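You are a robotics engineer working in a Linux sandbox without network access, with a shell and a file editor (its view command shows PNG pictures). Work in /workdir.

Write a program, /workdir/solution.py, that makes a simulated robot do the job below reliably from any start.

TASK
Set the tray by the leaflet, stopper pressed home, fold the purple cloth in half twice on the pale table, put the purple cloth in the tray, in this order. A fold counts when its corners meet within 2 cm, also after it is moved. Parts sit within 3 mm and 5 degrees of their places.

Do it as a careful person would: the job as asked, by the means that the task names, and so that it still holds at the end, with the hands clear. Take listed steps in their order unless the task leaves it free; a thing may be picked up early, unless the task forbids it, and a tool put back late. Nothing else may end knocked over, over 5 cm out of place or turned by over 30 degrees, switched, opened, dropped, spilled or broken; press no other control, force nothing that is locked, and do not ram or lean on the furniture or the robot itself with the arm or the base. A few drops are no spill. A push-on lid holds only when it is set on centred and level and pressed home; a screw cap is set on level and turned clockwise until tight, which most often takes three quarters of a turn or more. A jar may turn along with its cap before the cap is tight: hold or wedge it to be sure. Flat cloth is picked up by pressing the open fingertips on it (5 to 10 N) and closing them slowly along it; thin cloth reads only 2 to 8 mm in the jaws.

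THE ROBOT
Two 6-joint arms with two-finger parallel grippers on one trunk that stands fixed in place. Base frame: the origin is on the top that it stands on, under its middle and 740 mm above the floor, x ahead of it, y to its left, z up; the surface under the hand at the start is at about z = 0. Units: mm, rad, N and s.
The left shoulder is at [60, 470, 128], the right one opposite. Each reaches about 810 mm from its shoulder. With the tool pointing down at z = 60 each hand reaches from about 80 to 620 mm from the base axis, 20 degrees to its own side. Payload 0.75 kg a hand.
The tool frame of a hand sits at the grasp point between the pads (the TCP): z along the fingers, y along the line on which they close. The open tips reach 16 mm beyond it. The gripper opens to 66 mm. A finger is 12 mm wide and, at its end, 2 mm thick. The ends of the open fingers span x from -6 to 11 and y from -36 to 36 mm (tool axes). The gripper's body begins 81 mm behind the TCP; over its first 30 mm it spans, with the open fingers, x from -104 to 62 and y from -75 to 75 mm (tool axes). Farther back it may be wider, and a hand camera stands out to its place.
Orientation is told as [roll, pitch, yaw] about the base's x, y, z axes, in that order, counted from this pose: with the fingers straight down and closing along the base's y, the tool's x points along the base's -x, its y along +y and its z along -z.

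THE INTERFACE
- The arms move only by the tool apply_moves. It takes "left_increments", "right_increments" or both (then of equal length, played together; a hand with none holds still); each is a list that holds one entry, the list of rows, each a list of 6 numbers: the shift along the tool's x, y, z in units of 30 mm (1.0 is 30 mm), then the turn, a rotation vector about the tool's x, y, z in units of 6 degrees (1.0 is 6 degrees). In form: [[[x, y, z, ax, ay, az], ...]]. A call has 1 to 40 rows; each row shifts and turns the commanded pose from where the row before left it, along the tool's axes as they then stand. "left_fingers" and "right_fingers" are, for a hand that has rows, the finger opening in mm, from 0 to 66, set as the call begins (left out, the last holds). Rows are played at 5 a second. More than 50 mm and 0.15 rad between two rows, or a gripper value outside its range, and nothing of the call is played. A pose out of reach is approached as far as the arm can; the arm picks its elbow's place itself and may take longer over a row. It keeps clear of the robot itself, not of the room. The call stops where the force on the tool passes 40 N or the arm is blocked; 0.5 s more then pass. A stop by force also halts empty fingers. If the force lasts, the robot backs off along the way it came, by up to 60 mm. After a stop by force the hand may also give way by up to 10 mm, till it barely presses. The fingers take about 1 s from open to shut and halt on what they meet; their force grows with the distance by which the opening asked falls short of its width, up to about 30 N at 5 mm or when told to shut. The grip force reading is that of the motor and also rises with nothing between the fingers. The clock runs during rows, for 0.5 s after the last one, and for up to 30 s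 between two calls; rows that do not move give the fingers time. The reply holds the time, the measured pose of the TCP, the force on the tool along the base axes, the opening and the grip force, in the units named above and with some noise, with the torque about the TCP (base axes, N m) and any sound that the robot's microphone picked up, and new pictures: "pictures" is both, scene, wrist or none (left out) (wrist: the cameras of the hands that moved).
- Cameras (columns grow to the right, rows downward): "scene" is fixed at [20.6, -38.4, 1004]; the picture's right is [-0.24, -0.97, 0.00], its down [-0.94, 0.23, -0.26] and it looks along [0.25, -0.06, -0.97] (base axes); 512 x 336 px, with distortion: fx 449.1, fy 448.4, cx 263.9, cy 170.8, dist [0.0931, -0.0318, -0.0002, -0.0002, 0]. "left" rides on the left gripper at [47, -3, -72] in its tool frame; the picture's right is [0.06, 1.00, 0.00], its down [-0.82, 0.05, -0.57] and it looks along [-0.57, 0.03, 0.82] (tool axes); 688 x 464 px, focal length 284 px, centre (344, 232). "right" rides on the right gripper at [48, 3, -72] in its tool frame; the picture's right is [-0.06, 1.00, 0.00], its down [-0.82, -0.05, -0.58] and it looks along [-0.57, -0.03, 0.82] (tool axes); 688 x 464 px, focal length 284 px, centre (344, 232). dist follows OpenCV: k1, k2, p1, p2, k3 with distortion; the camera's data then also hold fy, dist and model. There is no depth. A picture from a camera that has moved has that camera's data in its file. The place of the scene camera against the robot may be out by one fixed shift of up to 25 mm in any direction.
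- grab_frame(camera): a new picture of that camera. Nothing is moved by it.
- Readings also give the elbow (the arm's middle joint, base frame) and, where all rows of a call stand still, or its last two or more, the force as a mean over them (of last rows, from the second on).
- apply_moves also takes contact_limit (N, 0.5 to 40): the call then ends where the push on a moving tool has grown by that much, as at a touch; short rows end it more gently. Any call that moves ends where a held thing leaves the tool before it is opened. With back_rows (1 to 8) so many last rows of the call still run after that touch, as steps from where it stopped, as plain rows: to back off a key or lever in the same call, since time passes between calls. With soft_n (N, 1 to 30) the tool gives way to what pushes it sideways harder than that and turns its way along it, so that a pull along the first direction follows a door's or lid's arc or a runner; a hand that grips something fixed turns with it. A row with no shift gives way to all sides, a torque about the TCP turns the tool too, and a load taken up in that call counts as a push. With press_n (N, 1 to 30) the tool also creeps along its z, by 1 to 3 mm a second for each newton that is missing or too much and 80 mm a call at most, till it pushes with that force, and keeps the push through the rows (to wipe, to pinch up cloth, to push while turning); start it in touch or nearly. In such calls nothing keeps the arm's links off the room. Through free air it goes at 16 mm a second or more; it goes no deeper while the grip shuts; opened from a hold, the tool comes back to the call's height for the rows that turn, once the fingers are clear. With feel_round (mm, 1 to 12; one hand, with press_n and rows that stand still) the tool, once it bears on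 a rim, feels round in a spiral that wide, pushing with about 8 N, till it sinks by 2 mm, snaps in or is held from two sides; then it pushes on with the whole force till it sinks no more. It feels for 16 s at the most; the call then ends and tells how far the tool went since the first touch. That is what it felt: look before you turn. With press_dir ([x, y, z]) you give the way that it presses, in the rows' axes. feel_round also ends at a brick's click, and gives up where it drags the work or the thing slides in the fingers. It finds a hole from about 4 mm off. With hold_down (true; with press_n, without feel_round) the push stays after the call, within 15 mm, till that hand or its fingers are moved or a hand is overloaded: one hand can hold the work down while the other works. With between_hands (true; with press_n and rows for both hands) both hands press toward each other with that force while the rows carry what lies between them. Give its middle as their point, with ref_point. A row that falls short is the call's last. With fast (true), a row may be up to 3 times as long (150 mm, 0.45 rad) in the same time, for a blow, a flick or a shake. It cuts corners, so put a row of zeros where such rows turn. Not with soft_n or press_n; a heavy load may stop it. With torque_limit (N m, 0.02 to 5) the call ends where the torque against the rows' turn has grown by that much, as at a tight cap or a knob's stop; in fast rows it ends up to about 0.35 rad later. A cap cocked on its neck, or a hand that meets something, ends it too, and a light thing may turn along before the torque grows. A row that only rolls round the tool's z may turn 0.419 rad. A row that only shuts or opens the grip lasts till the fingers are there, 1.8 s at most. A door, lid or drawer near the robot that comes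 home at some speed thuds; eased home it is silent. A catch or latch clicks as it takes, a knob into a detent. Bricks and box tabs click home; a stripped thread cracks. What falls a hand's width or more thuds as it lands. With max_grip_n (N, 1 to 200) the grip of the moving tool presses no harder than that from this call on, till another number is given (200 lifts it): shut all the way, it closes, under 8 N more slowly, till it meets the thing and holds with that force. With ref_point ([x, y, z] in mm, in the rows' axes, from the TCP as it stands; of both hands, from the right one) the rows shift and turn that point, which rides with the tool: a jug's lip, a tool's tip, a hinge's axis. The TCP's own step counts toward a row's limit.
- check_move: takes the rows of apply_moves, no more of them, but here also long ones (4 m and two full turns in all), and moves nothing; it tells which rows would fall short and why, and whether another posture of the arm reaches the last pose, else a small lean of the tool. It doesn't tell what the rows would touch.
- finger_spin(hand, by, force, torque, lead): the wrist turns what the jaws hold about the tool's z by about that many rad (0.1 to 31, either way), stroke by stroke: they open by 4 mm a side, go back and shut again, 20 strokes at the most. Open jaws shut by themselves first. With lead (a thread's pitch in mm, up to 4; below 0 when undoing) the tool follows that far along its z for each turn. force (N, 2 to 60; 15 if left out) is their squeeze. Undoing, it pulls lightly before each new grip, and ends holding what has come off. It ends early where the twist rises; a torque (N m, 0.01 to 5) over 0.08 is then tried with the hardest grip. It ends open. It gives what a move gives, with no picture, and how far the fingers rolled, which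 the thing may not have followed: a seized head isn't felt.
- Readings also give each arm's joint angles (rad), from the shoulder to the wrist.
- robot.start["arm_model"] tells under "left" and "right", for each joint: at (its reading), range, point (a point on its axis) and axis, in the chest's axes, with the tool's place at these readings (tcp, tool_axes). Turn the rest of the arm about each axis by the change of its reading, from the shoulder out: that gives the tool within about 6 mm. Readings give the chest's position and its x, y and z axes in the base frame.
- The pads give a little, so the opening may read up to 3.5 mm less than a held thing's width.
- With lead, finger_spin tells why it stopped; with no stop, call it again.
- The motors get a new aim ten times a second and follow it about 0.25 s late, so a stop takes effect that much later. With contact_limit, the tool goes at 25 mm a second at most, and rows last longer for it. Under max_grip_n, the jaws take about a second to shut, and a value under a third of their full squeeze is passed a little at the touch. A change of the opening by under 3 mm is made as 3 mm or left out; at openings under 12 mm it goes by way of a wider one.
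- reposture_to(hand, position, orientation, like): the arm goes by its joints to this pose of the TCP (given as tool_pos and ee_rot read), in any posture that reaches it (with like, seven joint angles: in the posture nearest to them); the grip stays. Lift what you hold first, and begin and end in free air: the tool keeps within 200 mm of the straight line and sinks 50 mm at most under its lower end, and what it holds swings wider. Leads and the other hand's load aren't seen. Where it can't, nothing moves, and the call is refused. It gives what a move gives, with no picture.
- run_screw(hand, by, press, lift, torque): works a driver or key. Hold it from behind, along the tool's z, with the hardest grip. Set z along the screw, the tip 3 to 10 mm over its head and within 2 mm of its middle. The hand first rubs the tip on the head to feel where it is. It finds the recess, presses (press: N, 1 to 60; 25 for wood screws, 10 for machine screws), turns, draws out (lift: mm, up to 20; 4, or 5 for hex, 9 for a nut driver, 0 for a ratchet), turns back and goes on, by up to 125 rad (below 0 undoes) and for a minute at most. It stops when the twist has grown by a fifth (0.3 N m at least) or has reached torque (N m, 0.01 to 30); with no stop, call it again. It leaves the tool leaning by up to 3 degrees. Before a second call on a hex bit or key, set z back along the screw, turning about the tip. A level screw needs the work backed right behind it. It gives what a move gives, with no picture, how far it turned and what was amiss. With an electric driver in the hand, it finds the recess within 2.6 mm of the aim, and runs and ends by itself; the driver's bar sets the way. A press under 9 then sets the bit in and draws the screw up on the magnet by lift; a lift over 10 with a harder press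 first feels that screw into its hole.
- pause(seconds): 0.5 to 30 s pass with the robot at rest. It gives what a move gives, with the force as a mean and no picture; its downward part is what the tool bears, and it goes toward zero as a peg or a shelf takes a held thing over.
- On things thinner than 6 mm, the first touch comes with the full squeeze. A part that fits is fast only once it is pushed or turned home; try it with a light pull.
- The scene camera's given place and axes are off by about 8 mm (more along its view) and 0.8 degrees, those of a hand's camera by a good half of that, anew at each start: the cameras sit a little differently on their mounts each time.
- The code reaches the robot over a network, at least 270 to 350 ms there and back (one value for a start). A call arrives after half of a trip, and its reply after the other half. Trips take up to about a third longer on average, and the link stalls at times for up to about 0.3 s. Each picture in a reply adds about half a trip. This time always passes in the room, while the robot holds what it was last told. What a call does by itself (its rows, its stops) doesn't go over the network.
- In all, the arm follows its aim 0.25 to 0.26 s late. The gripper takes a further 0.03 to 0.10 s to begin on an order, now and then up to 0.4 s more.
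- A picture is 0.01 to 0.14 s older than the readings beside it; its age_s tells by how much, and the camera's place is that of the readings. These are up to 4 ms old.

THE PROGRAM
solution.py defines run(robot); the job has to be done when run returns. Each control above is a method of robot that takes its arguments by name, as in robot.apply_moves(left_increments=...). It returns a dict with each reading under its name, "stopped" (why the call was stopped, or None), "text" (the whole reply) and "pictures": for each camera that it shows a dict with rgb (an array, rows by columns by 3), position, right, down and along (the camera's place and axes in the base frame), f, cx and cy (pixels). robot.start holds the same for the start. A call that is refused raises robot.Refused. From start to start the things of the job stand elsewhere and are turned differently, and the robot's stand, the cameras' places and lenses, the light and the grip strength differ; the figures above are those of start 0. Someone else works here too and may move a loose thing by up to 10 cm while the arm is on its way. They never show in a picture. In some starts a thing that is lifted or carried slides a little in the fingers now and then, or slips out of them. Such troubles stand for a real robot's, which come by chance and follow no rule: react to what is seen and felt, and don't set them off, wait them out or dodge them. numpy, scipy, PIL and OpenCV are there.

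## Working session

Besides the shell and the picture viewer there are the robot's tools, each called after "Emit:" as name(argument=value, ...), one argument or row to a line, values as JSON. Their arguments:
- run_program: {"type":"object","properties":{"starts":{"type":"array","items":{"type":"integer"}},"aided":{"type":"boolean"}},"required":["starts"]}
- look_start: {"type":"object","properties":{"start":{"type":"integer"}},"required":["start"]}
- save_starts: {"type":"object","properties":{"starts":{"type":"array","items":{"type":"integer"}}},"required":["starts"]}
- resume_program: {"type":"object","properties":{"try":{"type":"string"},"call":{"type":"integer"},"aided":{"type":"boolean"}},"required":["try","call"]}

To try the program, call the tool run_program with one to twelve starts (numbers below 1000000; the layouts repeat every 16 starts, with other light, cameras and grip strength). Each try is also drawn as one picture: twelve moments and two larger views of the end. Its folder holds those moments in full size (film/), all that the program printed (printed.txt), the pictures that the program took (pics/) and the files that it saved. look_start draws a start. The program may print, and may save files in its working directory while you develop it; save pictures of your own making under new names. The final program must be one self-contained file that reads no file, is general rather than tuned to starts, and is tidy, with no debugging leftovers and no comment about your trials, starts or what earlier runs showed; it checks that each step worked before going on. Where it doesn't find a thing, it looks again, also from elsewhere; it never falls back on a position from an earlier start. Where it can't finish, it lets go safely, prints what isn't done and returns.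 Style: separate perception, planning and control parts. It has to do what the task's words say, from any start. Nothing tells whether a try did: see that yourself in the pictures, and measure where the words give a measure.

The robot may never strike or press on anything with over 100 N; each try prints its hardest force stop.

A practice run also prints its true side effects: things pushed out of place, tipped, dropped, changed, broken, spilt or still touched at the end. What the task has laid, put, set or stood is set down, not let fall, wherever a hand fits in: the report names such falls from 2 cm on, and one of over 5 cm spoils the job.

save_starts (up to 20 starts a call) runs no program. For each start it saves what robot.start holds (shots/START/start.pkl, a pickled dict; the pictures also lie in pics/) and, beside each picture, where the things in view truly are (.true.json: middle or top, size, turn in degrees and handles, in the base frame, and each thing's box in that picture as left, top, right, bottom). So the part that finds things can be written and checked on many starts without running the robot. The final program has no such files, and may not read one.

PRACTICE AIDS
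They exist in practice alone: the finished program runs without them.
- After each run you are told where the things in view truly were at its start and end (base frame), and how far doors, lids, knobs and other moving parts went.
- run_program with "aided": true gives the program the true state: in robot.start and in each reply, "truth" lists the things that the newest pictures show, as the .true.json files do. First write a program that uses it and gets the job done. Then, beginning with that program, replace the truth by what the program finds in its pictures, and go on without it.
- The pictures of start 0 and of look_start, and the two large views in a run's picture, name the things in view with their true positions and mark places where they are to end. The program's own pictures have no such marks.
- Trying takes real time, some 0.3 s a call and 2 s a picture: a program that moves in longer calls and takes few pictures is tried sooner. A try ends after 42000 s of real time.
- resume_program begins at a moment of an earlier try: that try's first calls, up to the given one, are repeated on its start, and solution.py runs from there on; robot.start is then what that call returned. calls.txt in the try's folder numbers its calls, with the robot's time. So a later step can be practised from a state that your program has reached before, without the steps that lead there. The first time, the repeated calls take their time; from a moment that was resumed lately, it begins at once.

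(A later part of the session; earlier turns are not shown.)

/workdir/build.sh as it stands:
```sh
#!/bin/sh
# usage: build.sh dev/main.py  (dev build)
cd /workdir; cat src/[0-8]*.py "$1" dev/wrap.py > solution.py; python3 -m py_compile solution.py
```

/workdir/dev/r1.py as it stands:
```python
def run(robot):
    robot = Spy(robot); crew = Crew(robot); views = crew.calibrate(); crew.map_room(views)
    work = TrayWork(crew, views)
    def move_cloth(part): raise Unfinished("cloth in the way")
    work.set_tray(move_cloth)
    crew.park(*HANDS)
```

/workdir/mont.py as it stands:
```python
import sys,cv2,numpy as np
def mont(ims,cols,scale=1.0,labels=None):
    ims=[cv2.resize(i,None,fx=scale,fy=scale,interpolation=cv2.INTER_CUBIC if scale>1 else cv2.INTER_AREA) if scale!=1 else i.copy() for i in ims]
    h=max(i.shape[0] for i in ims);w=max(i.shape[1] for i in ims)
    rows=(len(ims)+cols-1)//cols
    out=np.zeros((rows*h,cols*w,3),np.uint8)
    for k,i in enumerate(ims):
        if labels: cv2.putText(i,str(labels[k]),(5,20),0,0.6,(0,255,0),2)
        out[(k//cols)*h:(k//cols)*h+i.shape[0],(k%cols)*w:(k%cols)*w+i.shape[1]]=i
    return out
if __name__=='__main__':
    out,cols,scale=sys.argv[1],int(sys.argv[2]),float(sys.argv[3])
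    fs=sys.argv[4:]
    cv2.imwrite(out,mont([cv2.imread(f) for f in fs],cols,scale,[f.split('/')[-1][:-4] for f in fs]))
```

```bash
cd /workdir
./build.sh dev/r1.py; cat dev/e3.py dev/e4.py dev/e5.py dev/e9.py | cut -c1-230
```

```text
def run(robot):
    robot = Spy(robot); rig = resumed(robot, "005_start11"); L, Rr = rig.arms["left"], rig.arms["right"]
    g = L.pose
    t = time.time()
    rig.move({"left": g.shifted([0, 0, 100])}, fingers={"left": 0}); keep(rig.look("left"), "lift"); say(L.opening, L.grip, cl())
    rig.move({"left": Pose(np.array([280, 30, 440.]), hand_axes(g.yaw, 0.85, L.bearing((280, 0)))), "right": Pose(np.array([300, -230, 230.]), hand_axes(np.pi / 2, 0.7))}, rest=5)
    keep(rig.look("left"), "lift"); keep(rig.look("right"), "lift"); scene(rig); say(L.opening, cl(), time.time() - t)
    # lay down by dragging
    R = hand_axes(g.yaw, 0.85, L.bearing((280, 0)))
    rig.move({"right": Pose(np.array([300, -330, 230.]), hand_axes(0))})
    rig.move({"left": [Pose(np.array([260, -130, 400.]), hand_axes(g.yaw, 1.0, L.bearing((280, 0)))), Pose(np.array([260, -130, 340.]), R), Pose(np.array([260, 0, 170.]), hand_axes(g.yaw, 0.3, L.bearing((280, 0)))), Pose(np.array(
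    scene(rig); say(L.opening, cl(), time.time() - t)
    rig.fingers({"left": 40})
    rig.move({"left": [L.pose.shifted([0, 0, 100]), Pose(np.array([280, 30, 250.]), hand_axes(0, -0.25))]}, fingers={"left": 66}); keep(rig.look("left"), "laid"); scene(rig); say(cl())
    dump()
def run(robot):
    robot = Spy(robot); rig = resumed(robot, "005_start11"); L, Rr = rig.arms["left"], rig.arms["right"]
    pinch(rig, {"right": (np.array([211, -62]) + 17 * along(0.2), 0.2)}, opening=26, pics=True)
    def both(x, z, w=120, yl=-0.7, yr=2.0): return {"left": reach(L, (x, w), z, yl), "right": reach(Rr, (x, -w), z, yr)}
    def path(ps): return {h: [p[h] for p in ps] for h in HANDS}
    rig.move(path([both(260, 150, 105, yr=1), both(200, 320, 118)]), rest=6); say(cl(), L.opening, Rr.opening); scene(rig); keep(rig.look("left")); keep(rig.look("right"))
    rig.move(path([both(140, 280), both(140, 255), both(250, 125), both(400, 8)]), step=22); say(cl()); scene(rig)
    let_go(rig, HANDS); 
    rig.move({"right": Pose(np.array([260, -230., 230]), hand_axes(1.2))}); look_down(rig)
def run(robot):
    robot = Spy(robot); rig = resumed(robot, "005_start11"); L, Rr = rig.arms["left"], rig.arms["right"]
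    xy, yaw = np.array([211, -62]) + 17 * along(0.2), 0.2
    P = lambda zz: {"right": tips(xy, zz, reach(Rr, xy, 60, yaw).R)}
    rig.move(P(80), fingers={"right": 26}); rig.move(P(25)); rig.settle(P(25), 1.5, 1)
    rig.move(P(-1.5), step=10, rest=2, touching=True); say(tipof(Rr), Rr.force)
    rig.fingers({"right": 0}, rows=1); print(rig.reply["text"])
    for k in range(3):
        r = robot.pause(seconds=0.5); say(r["right_opening"], r["right_finger_force"])
    keep(rig.look("right"), "shut")
    rig.move({"right": Rr.pose.shifted([0, 0, 30])}); say(Rr.opening, Rr.grip, cl()); keep(rig.look("right"), "up")
    def both(x, z, w=120, yl=-0.7, yr=2.0): return {"left": reach(L, (x, w), z, yl), "right": reach(Rr, (x, -w), z, yr)}
    def path(ps): return {h: [p[h] for p in ps] for h in HANDS}
    rig.move(path([both(260, 150, 105, yr=1), both(200, 320, 118)]), rest=6); say(cl(), L.opening, Rr.opening); scene(rig); keep(rig.look("left")); keep(rig.look("right"))
    rig.move(path([both(140, 280), both(140, 255), both(250, 125), both(400, 8)]), step=22); say(cl()); scene(rig)
    let_go(rig, HANDS); 
    rig.move({"right": Pose(np.array([260, -230., 230]), hand_axes(1.2))}); look_down(rig)
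def run(robot):
    robot = Spy(robot); rig = resumed(robot, "005_start11"); L, Rr = rig.arms["left"], rig.arms["right"]
    rig.move({"left": Pose(np.array([260, 250., 240]), hand_axes(-1))})
    def trial(xy, yaw, w, tag):
        P = lambda zz: {"right": tips(xy, zz, hand_axes(yaw))}
        rig.move(P(20), fingers={"right": w}); rig.settle(P(20), 1.0, 2)
        rig.move(P(-1.0), step=10, rest=1, touching=True); t0 = DEV["clock"]; f0 = Rr.force[2]; off = tipof(Rr) - at(xy, 0)
        rig.fingers({"right": 0}, rows=2); o1, g1, t1 = Rr.opening, Rr.grip, DEV["clock"] - t0
        stop = rig.move(P(14), step=12); keep(rig.look("right"), "up")
        say(tag, w, f"f={f0:.0f} off={off} t={t1:.1f}", (o1, g1), "up", (Rr.opening, Rr.grip), stop and "LEFT")
        rig.move(P(0), step=12, touching=True); rig.fingers({"right": w}, rows=2); rig.move(P(25), step=12)
    spots = [((128, -50), 0), ((230, -110), np.pi / 2), ((128, 20), 0), ((180, -115), np.pi / 2)]
    n = 0
    for w in (24, 36):
        for d in (10, 3, 14, 7, -1, 18):
            c, yaw = spots[n % 4]; n += 1; c = np.array(c, float)
            rig.move({"right": tips(c - 5 * along(yaw), 120, hand_axes(yaw))}, fingers={"right": 60})
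            top = TopView([rig.look("right")]); show_top(top, "t%d" % n, box=(100, 300, -150, 80))
            ts = np.arange(-30, 30, 0.5); k = np.argmax(top.sample(top.cloth.astype(float), c + ts[:, None] * along(yaw)) > 0.5)
            trial(c + (ts[k] + d) * along(yaw), yaw, w, f"hem d={d}")
```

Emit:
run_program(
  starts=[0,5,7,15,3],
  aided=true,
)

```text
start 0: the program ran to its end; ended at 273 s after 118 calls; force stops 0; side effects: none; picture: runs/029_start0/film.png
truly, at the start (base frame, mm): compress tray middle [320.0, -365.0, 11.0], turned -94.0 degrees; teal flask middle [435.0, 15.0, 36.0], turned 173.0 degrees; dipping bowl middle [394.0, 180.0, 25.0], turned 92.0 degrees; cork stopper middle [317.0, 234.0, 21.0], turned -66.0 degrees; purple cloth middle [379.0, -25.0, 21.0], its own corners [[407.0, 13.0, 3.0], [388.0, -100.0, 1.0], [336.0, 37.0, 21.0], [369.0, 97.0, 2.0]], 22% lying open; pale table top [335.0, -60.0, 0.0], turned -90.0 degrees; tray top [324.0, -320.0, 8.0], turned -94.0 degrees; leaflet middle [593.0, -53.0, 133.0], turned -95.0 degrees; small board middle [308.0, 230.0, 10.0], turned -66.0 degrees; yellow t-shirt middle [324.0, 445.0, 35.0], its own corners (two of the hem, then the upper outer ends) [[263.0, 443.0, 2.0], [320.0, 448.0, 1.0], [357.0, 352.0, 1.0], [280.0, 516.0, 1.0]], the middle of its top edge [407.0, 431.0, 2.0], 19% lying open
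truly, at the end (base frame, mm): compress tray middle [321.0, -365.0, 11.0], turned -94.0 degrees; teal flask middle [366.0, -470.0, 44.0], turned 134.0 degrees; dipping bowl middle [167.0, 128.0, 21.0], turned 90.0 degrees; cork stopper middle [366.0, -470.0, 81.0], turned -165.0 degrees; purple cloth middle [379.0, -25.0, 21.0], its own corners [[407.0, 13.0, 3.0], [388.0, -100.0, 1.0], [336.0, 37.0, 21.0], [369.0, 97.0, 2.0]], 22% lying open; pale table top [335.0, -60.0, 0.0], turned -90.0 degrees; tray top [324.0, -320.0, 8.0], turned -94.0 degrees; yellow t-shirt middle [324.0, 445.0, 35.0], its own corners (two of the hem, then the upper outer ends) [[263.0, 443.0, 2.0], [320.0, 448.0, 1.0], [357.0, 352.0, 1.0], [280.0, 516.0, 1.0]], the middle of its top edge [407.0, 431.0, 2.0], 19% lying open; small board middle [308.0, 230.0, 10.0], turned -66.0 degrees; leaflet middle [593.0, -53.0, 133.0], turned -95.0 degrees
EXC AttributeError("'float' object has no attribute 'mean'") ['set_tray:1709', 'move_part:1654', 'take:1541', 'search:1511', 'note_part:1496', 'refit:658', 'colour_match:688']

start 5: the program ran to its end; ended at 423 s after 175 calls; force stops 0; side effects: none; picture: runs/029_start5/film.png
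truly, at the start (base frame, mm): compress tray middle [355.0, -409.0, 11.0], turned -110.0 degrees; teal flask middle [234.0, 309.0, 18.0], turned -9.0 degrees; dipping bowl middle [447.0, -65.0, 21.0], turned -150.0 degrees; cork stopper middle [306.0, 185.0, 21.0], turned -99.0 degrees; purple cloth middle [298.0, -55.0, 18.0], its own corners [[336.0, -20.0, 2.0], [343.0, -150.0, 1.0], [275.0, 8.0, 34.0], [270.0, 65.0, 4.0]], 24% lying open; pale table top [335.0, -110.0, 0.0], turned -90.0 degrees; tray top [370.0, -367.0, 8.0], turned -110.0 degrees; small board middle [296.0, 187.0, 10.0], turned -99.0 degrees; leaflet middle [620.0, -110.0, 133.0], turned -90.0 degrees; yellow t-shirt middle [323.0, 395.0, 34.0], its own corners (two of the hem, then the upper outer ends) [[263.0, 393.0, 2.0], [320.0, 398.0, 1.0], [357.0, 302.0, 1.0], [280.0, 466.0, 1.0]], the middle of its top edge [407.0, 381.0, 2.0], 19% lying open
truly, at the end (base frame, mm): compress tray middle [355.0, -409.0, 11.0], turned -110.0 degrees; teal flask middle [370.0, -523.0, 44.0], turned 157.0 degrees; dipping bowl middle [278.0, -490.0, 29.0], turned 165.0 degrees; cork stopper middle [370.0, -523.0, 81.0], turned 149.0 degrees; purple cloth middle [298.0, -55.0, 18.0], its own corners [[336.0, -20.0, 2.0], [343.0, -150.0, 1.0], [275.0, 8.0, 34.0], [270.0, 65.0, 4.0]], 24% lying open; pale table top [335.0, -110.0, 0.0], turned -90.0 degrees; tray top [370.0, -367.0, 8.0], turned -110.0 degrees; yellow t-shirt middle [323.0, 395.0, 34.0], its own corners (two of the hem, then the upper outer ends) [[263.0, 393.0, 2.0], [320.0, 398.0, 1.0], [357.0, 302.0, 1.0], [280.0, 466.0, 1.0]], the middle of its top edge [407.0, 381.0, 2.0], 19% lying open; small board middle [294.0, 188.0, 10.0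], turned -99.0 degrees

start 7: the program ran to its end; ended at 279 s after 108 calls; force stops 0; side effects: none; picture: runs/029_start7/film.png
truly, at the start (base frame, mm): compress tray middle [285.0, -337.0, 11.0], turned -76.0 degrees; teal flask middle [334.0, 143.0, 36.0], turned 156.0 degrees; dipping bowl middle [170.0, 300.0, 29.0], turned 126.0 degrees; cork stopper middle [282.0, 287.0, 21.0], turned -84.0 degrees; purple cloth middle [329.0, 91.0, 20.0], its own corners [[357.0, 130.0, 1.0], [363.0, 2.0, 1.0], [303.0, 122.0, 20.0], [353.0, 172.0, 35.0]], 28% lying open; pale table top [285.0, -10.0, 0.0], turned -90.0 degrees; tray top [274.0, -294.0, 8.0], turned -76.0 degrees; small board middle [272.0, 286.0, 10.0], turned -84.0 degrees; leaflet middle [574.0, -13.0, 133.0], turned -91.0 degrees; yellow t-shirt middle [274.0, 495.0, 35.0], its own corners (two of the hem, then the upper outer ends) [[213.0, 493.0, 2.0], [270.0, 498.0, 1.0], [307.0, 402.0, 1.0], [230.0, 566.0, 1.0]], the middle of its top edge [357.0, 481.0, 2.0], 19% lying open
truly, at the end (base frame, mm): compress tray middle [277.0, -339.0, 11.0], turned -78.0 degrees; teal flask middle [348.0, -429.0, 44.0], turned -13.0 degrees; dipping bowl middle [170.0, 300.0, 29.0], turned 126.0 degrees; cork stopper middle [79.0, -41.0, 13.0], turned 151.0 degrees; purple cloth middle [386.0, -352.0, 23.0], its own corners [[380.0, -353.0, 9.0], [403.0, -218.0, 13.0], [503.0, -287.0, 1.0], [365.0, -442.0, 40.0]], 34% lying open; pale table top [285.0, -10.0, 0.0], turned -90.0 degrees; tray top [268.0, -295.0, 8.0], turned -78.0 degrees; yellow t-shirt middle [274.0, 495.0, 35.0], its own corners (two of the hem, then the upper outer ends) [[213.0, 493.0, 2.0], [270.0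, 498.0, 1.0], [307.0, 402.0, 1.0], [230.0, 566.0, 1.0]], the middle of its top edge [357.0, 481.0, 2.0], 19% lying open; small board middle [272.0, 286.0, 10.0], turned -84.0 degrees; leaflet middle [574.0, -13.0, 133.0], turned -91.0 degrees
EXC AttributeError("'float' object has no attribute 'mean'") ['set_tray:1709', 'move_part:1654', 'take:1563', 'check:1642', 'search:1511', 'note_part:1496', 'refit:658', 'colour_match:688']

start 15: the program ran to its end; ended at 81 s after 18 calls; force stops 0; side effects: none; picture: runs/029_start15/film.png
truly, at the start (base frame, mm): compress tray middle [310.0, -362.0, 11.0], turned -79.0 degrees; teal flask middle [472.0, -31.0, 17.0], turned 67.0 degrees; dipping bowl middle [206.0, 246.0, 29.0], turned -36.0 degrees; cork stopper middle [314.0, 233.0, 21.0], turned -93.0 degrees; purple cloth middle [367.0, 41.0, 19.0], its own corners [[376.0, 73.0, 1.0], [347.0, -47.0, 13.0], [302.0, -66.0, 1.0], [290.0, 110.0, 1.0]], 31% lying open; pale table top [335.0, -60.0, 0.0], turned -90.0 degrees; tray top [301.0, -318.0, 8.0], turned -79.0 degrees; small board middle [304.0, 233.0, 10.0], turned -93.0 degrees; yellow t-shirt middle [323.0, 445.0, 35.0], its own corners (two of the hem, then the upper outer ends) [[262.0, 443.0, 2.0], [320.0, 448.0, 1.0], [357.0, 352.0, 1.0], [280.0, 516.0, 1.0]], the middle of its top edge [407.0, 431.0, 2.0], 19% lying open; leaflet middle [634.0, -87.0, 133.0], turned -90.0 degrees
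truly, at the end (base frame, mm): compress tray middle [310.0, -362.0, 11.0], turned -79.0 degrees; teal flask middle [388.0, 45.0, 21.0], turned -37.0 degrees; cork stopper middle [314.0, 233.0, 21.0], turned -93.0 degrees; purple cloth middle [361.0, 53.0, 13.0], its own corners [[373.0, 79.0, 0.0], [350.0, -39.0, 28.0], [300.0, -59.0, 4.0], [290.0, 110.0, 1.0]], 30% lying open; pale table top [335.0, -60.0, 0.0], turned -90.0 degrees; tray top [301.0, -318.0, 8.0], turned -79.0 degrees; yellow t-shirt middle [323.0, 445.0, 35.0], its own corners (two of the hem, then the upper outer ends) [[262.0, 443.0, 2.0], [320.0, 448.0, 1.0], [357.0, 352.0, 1.0], [280.0, 516.0, 1.0]], the middle of its top edge [407.0, 431.0, 2.0], 19% lying open; leaflet middle [634.0, -87.0, 133.0], turned -90.0 degrees; small board middle [304.0, 233.0, 10.0], turned -93.0 degrees
EXC Unfinished('the right hand cannot reach [275.   5.  85.]') ['set_tray:1709', 'move_part:1662', 'put_down:1625', 'lower:1585', 'move:1316', 'commands_for:1221']

start 3: the program ran to its end; ended at 350 s after 153 calls; force stops 0; side effects: none; picture: runs/029_start3/film.png
truly, at the start (base frame, mm): compress tray middle [347.0, -368.0, 11.0], turned -87.0 degrees; teal flask middle [365.0, 183.0, 44.0], turned 147.0 degrees; dipping bowl middle [443.0, 32.0, 21.0], turned 80.0 degrees; cork stopper middle [338.0, 238.0, 21.0], turned -93.0 degrees; purple cloth middle [350.0, 4.0, 19.0], its own corners [[378.0, 50.0, 1.0], [365.0, -74.0, 1.0], [311.0, 62.0, 22.0], [327.0, 128.0, 2.0]], 23% lying open; pale table top [335.0, -60.0, 0.0], turned -90.0 degrees; tray top [344.0, -323.0, 8.0], turned -87.0 degrees; small board middle [328.0, 239.0, 10.0], turned -93.0 degrees; leaflet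 middle [616.0, -51.0, 133.0], turned -92.0 degrees; yellow t-shirt middle [323.0, 445.0, 35.0], its own corners (two of the hem, then the upper outer ends) [[262.0, 443.0, 2.0], [320.0, 448.0, 1.0], [357.0, 352.0, 1.0], [280.0, 516.0, 1.0]], the middle of its top edge [407.0, 431.0, 2.0], 19% lying open
truly, at the end (base frame, mm): compress tray middle [347.0, -368.0, 11.0], turned -87.0 degrees; teal flask middle [405.0, -467.0, 44.0], turned 40.0 degrees; dipping bowl middle [308.0, -472.0, 29.0], turned 66.0 degrees; cork stopper middle [405.0, -467.0, 81.0], turned 132.0 degrees; purple cloth middle [350.0, 4.0, 19.0], its own corners [[378.0, 50.0, 1.0], [365.0, -74.0, 1.0], [311.0, 62.0, 21.0], [327.0, 128.0, 2.0]], 23% lying open; pale table top [335.0, -60.0, 0.0], turned -90.0 degrees; tray top [344.0, -323.0, 8.0], turned -87.0 degrees; yellow t-shirt middle [323.0, 445.0, 35.0], its own corners (two of the hem, then the upper outer ends) [[262.0, 443.0, 2.0], [320.0, 448.0, 1.0], [357.0, 352.0, 1.0], [280.0, 516.0, 1.0]], the middle of its top edge [407.0, 431.0, 2.0], 19% lying open; small board middle [328.0, 239.0, 10.0], turned -93.0 degrees
```

```bash
cd /workdir && cut -c1-150 runs/029_start7/log.txt | sed -n '5,40p' | grep -v "seen\|gripped"; echo;  cut -c1-150 runs/029_start15/log.txt | tail -7; echo; tail -4 runs/029_start0/log.txt | cut -c1-150; grep -h "check stopper\|pressed\|snd" runs/029_start{0,3,5}/log.txt | cut -c1-130; grep -h "plan flask" runs/029_start5/log.txt; python3 mont.py v/a.png 4 0.55 $(ls runs/029_start7/d*.png | sed -n '17,24p') $(ls runs/029_start15/d*.png | tail -4)
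```

```text
8 t=25 plan flask (left -1.58 21 False 0.524 [-0.0 0.0 -1.0] [150 -40 36] 0)
20 t=70 held [14.0 0.3 -7.4] [-11.8 -0.0 1.2] 0.508
22 t=78 held [-1.3 -0.1 2.9] [-1.0 0.0 0.2] 0.437
25 t=82 lowered [1.2 -0.6 6.2] [1.1 4.4 11.4] 20.5
31 t=93 check flask [152 -53 37] tilt 0 sup 0.62 | err [0.9 5.8 -1.5] 7 [-219 363 -9.3]
31 t=93 plan flask (right -0.357 36 False 1.31 [0.0 0.0 -1.0] [371 -416 46] 0)
40 t=119 held [6.3 -0.2 0.0] [-1.8 -0.0 0.0] 0.621
43 t=127 seat small ring [372 -417 11.5] tilt 0 sup 0.65 [0.5 -0.6 -3.3]
44 t=130 held [7.4 -0.1 -2.0] [1.2 -0.0 -0.0] 0.644
45 t=131 held [0.5 -0.2 0.4] [-1.8 0.0 0.1] 0.69
55 t=146 lowered [0.1 -0.1 -9.0] [-0.1 0.6 2.7] 1.8
67 t=179 found flask [360 -421 45] tilt 0 sup 0.75 | err [11.6 8.3 1.4] 0
67 t=179 found stopper [276 293 19.9] tilt 2 sup 0.70 | err [-5.5 5.8 -1.1] 0
67 t=179 found bowl [164 302 27.4] tilt 1 sup 0.72 | err [-6.2 2.0 -1.6] 0
67 t=179 plan stopper (left -0.573 25 False -0.785 [0.0 0.0 -1.0] [150 40 11.0] 0)
80 t=220 held [1.3 0.1 0.6] [-0.6 0.0 0.0] 0.53
82 t=225 held [-0.7 0.2 1.4] [0.6 -0.0 -0.0] 0.62
86 t=231 lowered [0.3 0.4 -1.3] [1.0 -2.4 14.1] 23.2
92 t=242 check stopper [150 41 10.8] tilt 0 sup 0.58 | err [0.3 2.0 -0.2] 0 [-209 462 -72]
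92 t=242 plan stopper (right -0.258 25 False 1.31 [0.0 0.0 -1.0] [360 -421 82] 0)
102 t=267 take failed None [-0.1 -1.3 -0.4] 0
108 t=278 check stopper [148 55 2.0] tilt 10 sup 0.05 | err [69 96 -11.0] 90 [-212 475 -80]

8 t=24 found bowl [207 245 28.3] tilt 1 sup 0.73 | err [1.1 -1.4 -0.7] 0
8 t=24 plan flask (right -2.86 36 False -3.53 [0.3 -0.1 -1.0] [150 40 17.7] 1.57)
11 t=68 seen right flask [472 -31 14.9] tilt 90 sup 0.75 | err [-0.1 -0.4 -2.1] 91 last 0.723
16 t=76 gripped [-0.2 0.9 1.8] 33.9 33.1
17 t=78 held [0.2 -0.3 0.6] [-1.5 -0.0 4.0] 0.678
18 t=81   [stop] stopped in row 8 (right hand): the held thing left the tool; the commanded pose is now the measured one ()
18 t=81   [snd] heard: thud

108 t=247 lowered [0.2 0.6 0.2] [1.0 -1.0 8.4] 56.3
114 t=257 check bowl [150 41 21.0] tilt 0 sup 0.75 | err [-1.0 -1.3 -0.0] 0 [-118 505 -8.4]
114 t=257 plan bowl (right -0.384 57.5 False 1.31 [0.0 0.0 -1.0] [268 -465 29.4] 0)
118 t=273 seen right bowl [151 41 20.2] tilt 0 sup 0.56 | err [-14.8 -80 -0.8] 0 last 0
61 t=145 check stopper [150 39 11.2] tilt 0 sup 0.55 | err [-1.2 -1.8 0.2] 0 [-216 511 -69]
83 t=197 check stopper [365 -471 83] tilt 0 sup 0.73 | err [-1.0 -1.3 0.4] 0 [-0.0 0.4 2.7]
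90 t=210   [snd] heard: snap
90 t=210 pressed [4.8 0.1 -1.0] [-2.7 -1.0 28.7] 1.6 True
94 t=218 check stopper [365 -471 82] tilt 0 sup 0.74 | err [-0.8 -1.4 1.4] 0 [0.2 0.2 1.7]
85 t=191 check stopper [151 40 10.7] tilt 0 sup 0.57 | err [1.9 -2.9 -0.3] 0 [-253 513 -68]
113 t=249 check stopper [404 -473 82] tilt 0 sup 0.75 | err [-0.7 -5.6 -1.0] 0 [0.0 0.4 2.4]
119 t=261   [snd] heard: snap
119 t=261 pressed [4.3 -0.1 -0.9] [-0.5 -0.6 28.3] 1.43 True
123 t=270 check stopper [405 -473 80] tilt 0 sup 0.74 | err [-0.3 -5.6 -0.7] 0 [0.5 0.4 0.7]
111 t=287 check stopper [130 -41 11.2] tilt 0 sup 0.56 | err [-1.0 -0.5 0.2] 0 [-236 483 -68]
138 t=346 check stopper [367 -524 83] tilt 0 sup 0.73 | err [-3.1 -0.7 -0.4] 0 [0.6 0.1 3.1]
144 t=358   [snd] heard: snap
144 t=358 pressed [2.0 -1.8 -1.4] [-2.2 -0.9 29.2] 1.63 True
148 t=367 check stopper [367 -524 81] tilt 0 sup 0.74 | err [-3.5 -0.9 0.4] 0 [0.2 -0.2 1.9]
8 t=25 plan flask (left -1.88 36 False -1.74 [0.0 0.0 -1.0] [130 40 17.7] 1.57)
30 t=102 plan flask (left -3.08 36 False 0.863 [-0.4 -0.4 -0.8] [130 -40 36] 0)
52 t=161 plan flask (right -0.949 36 False 1.31 [0.0 0.0 -1.0] [369 -529 40] 0)
```

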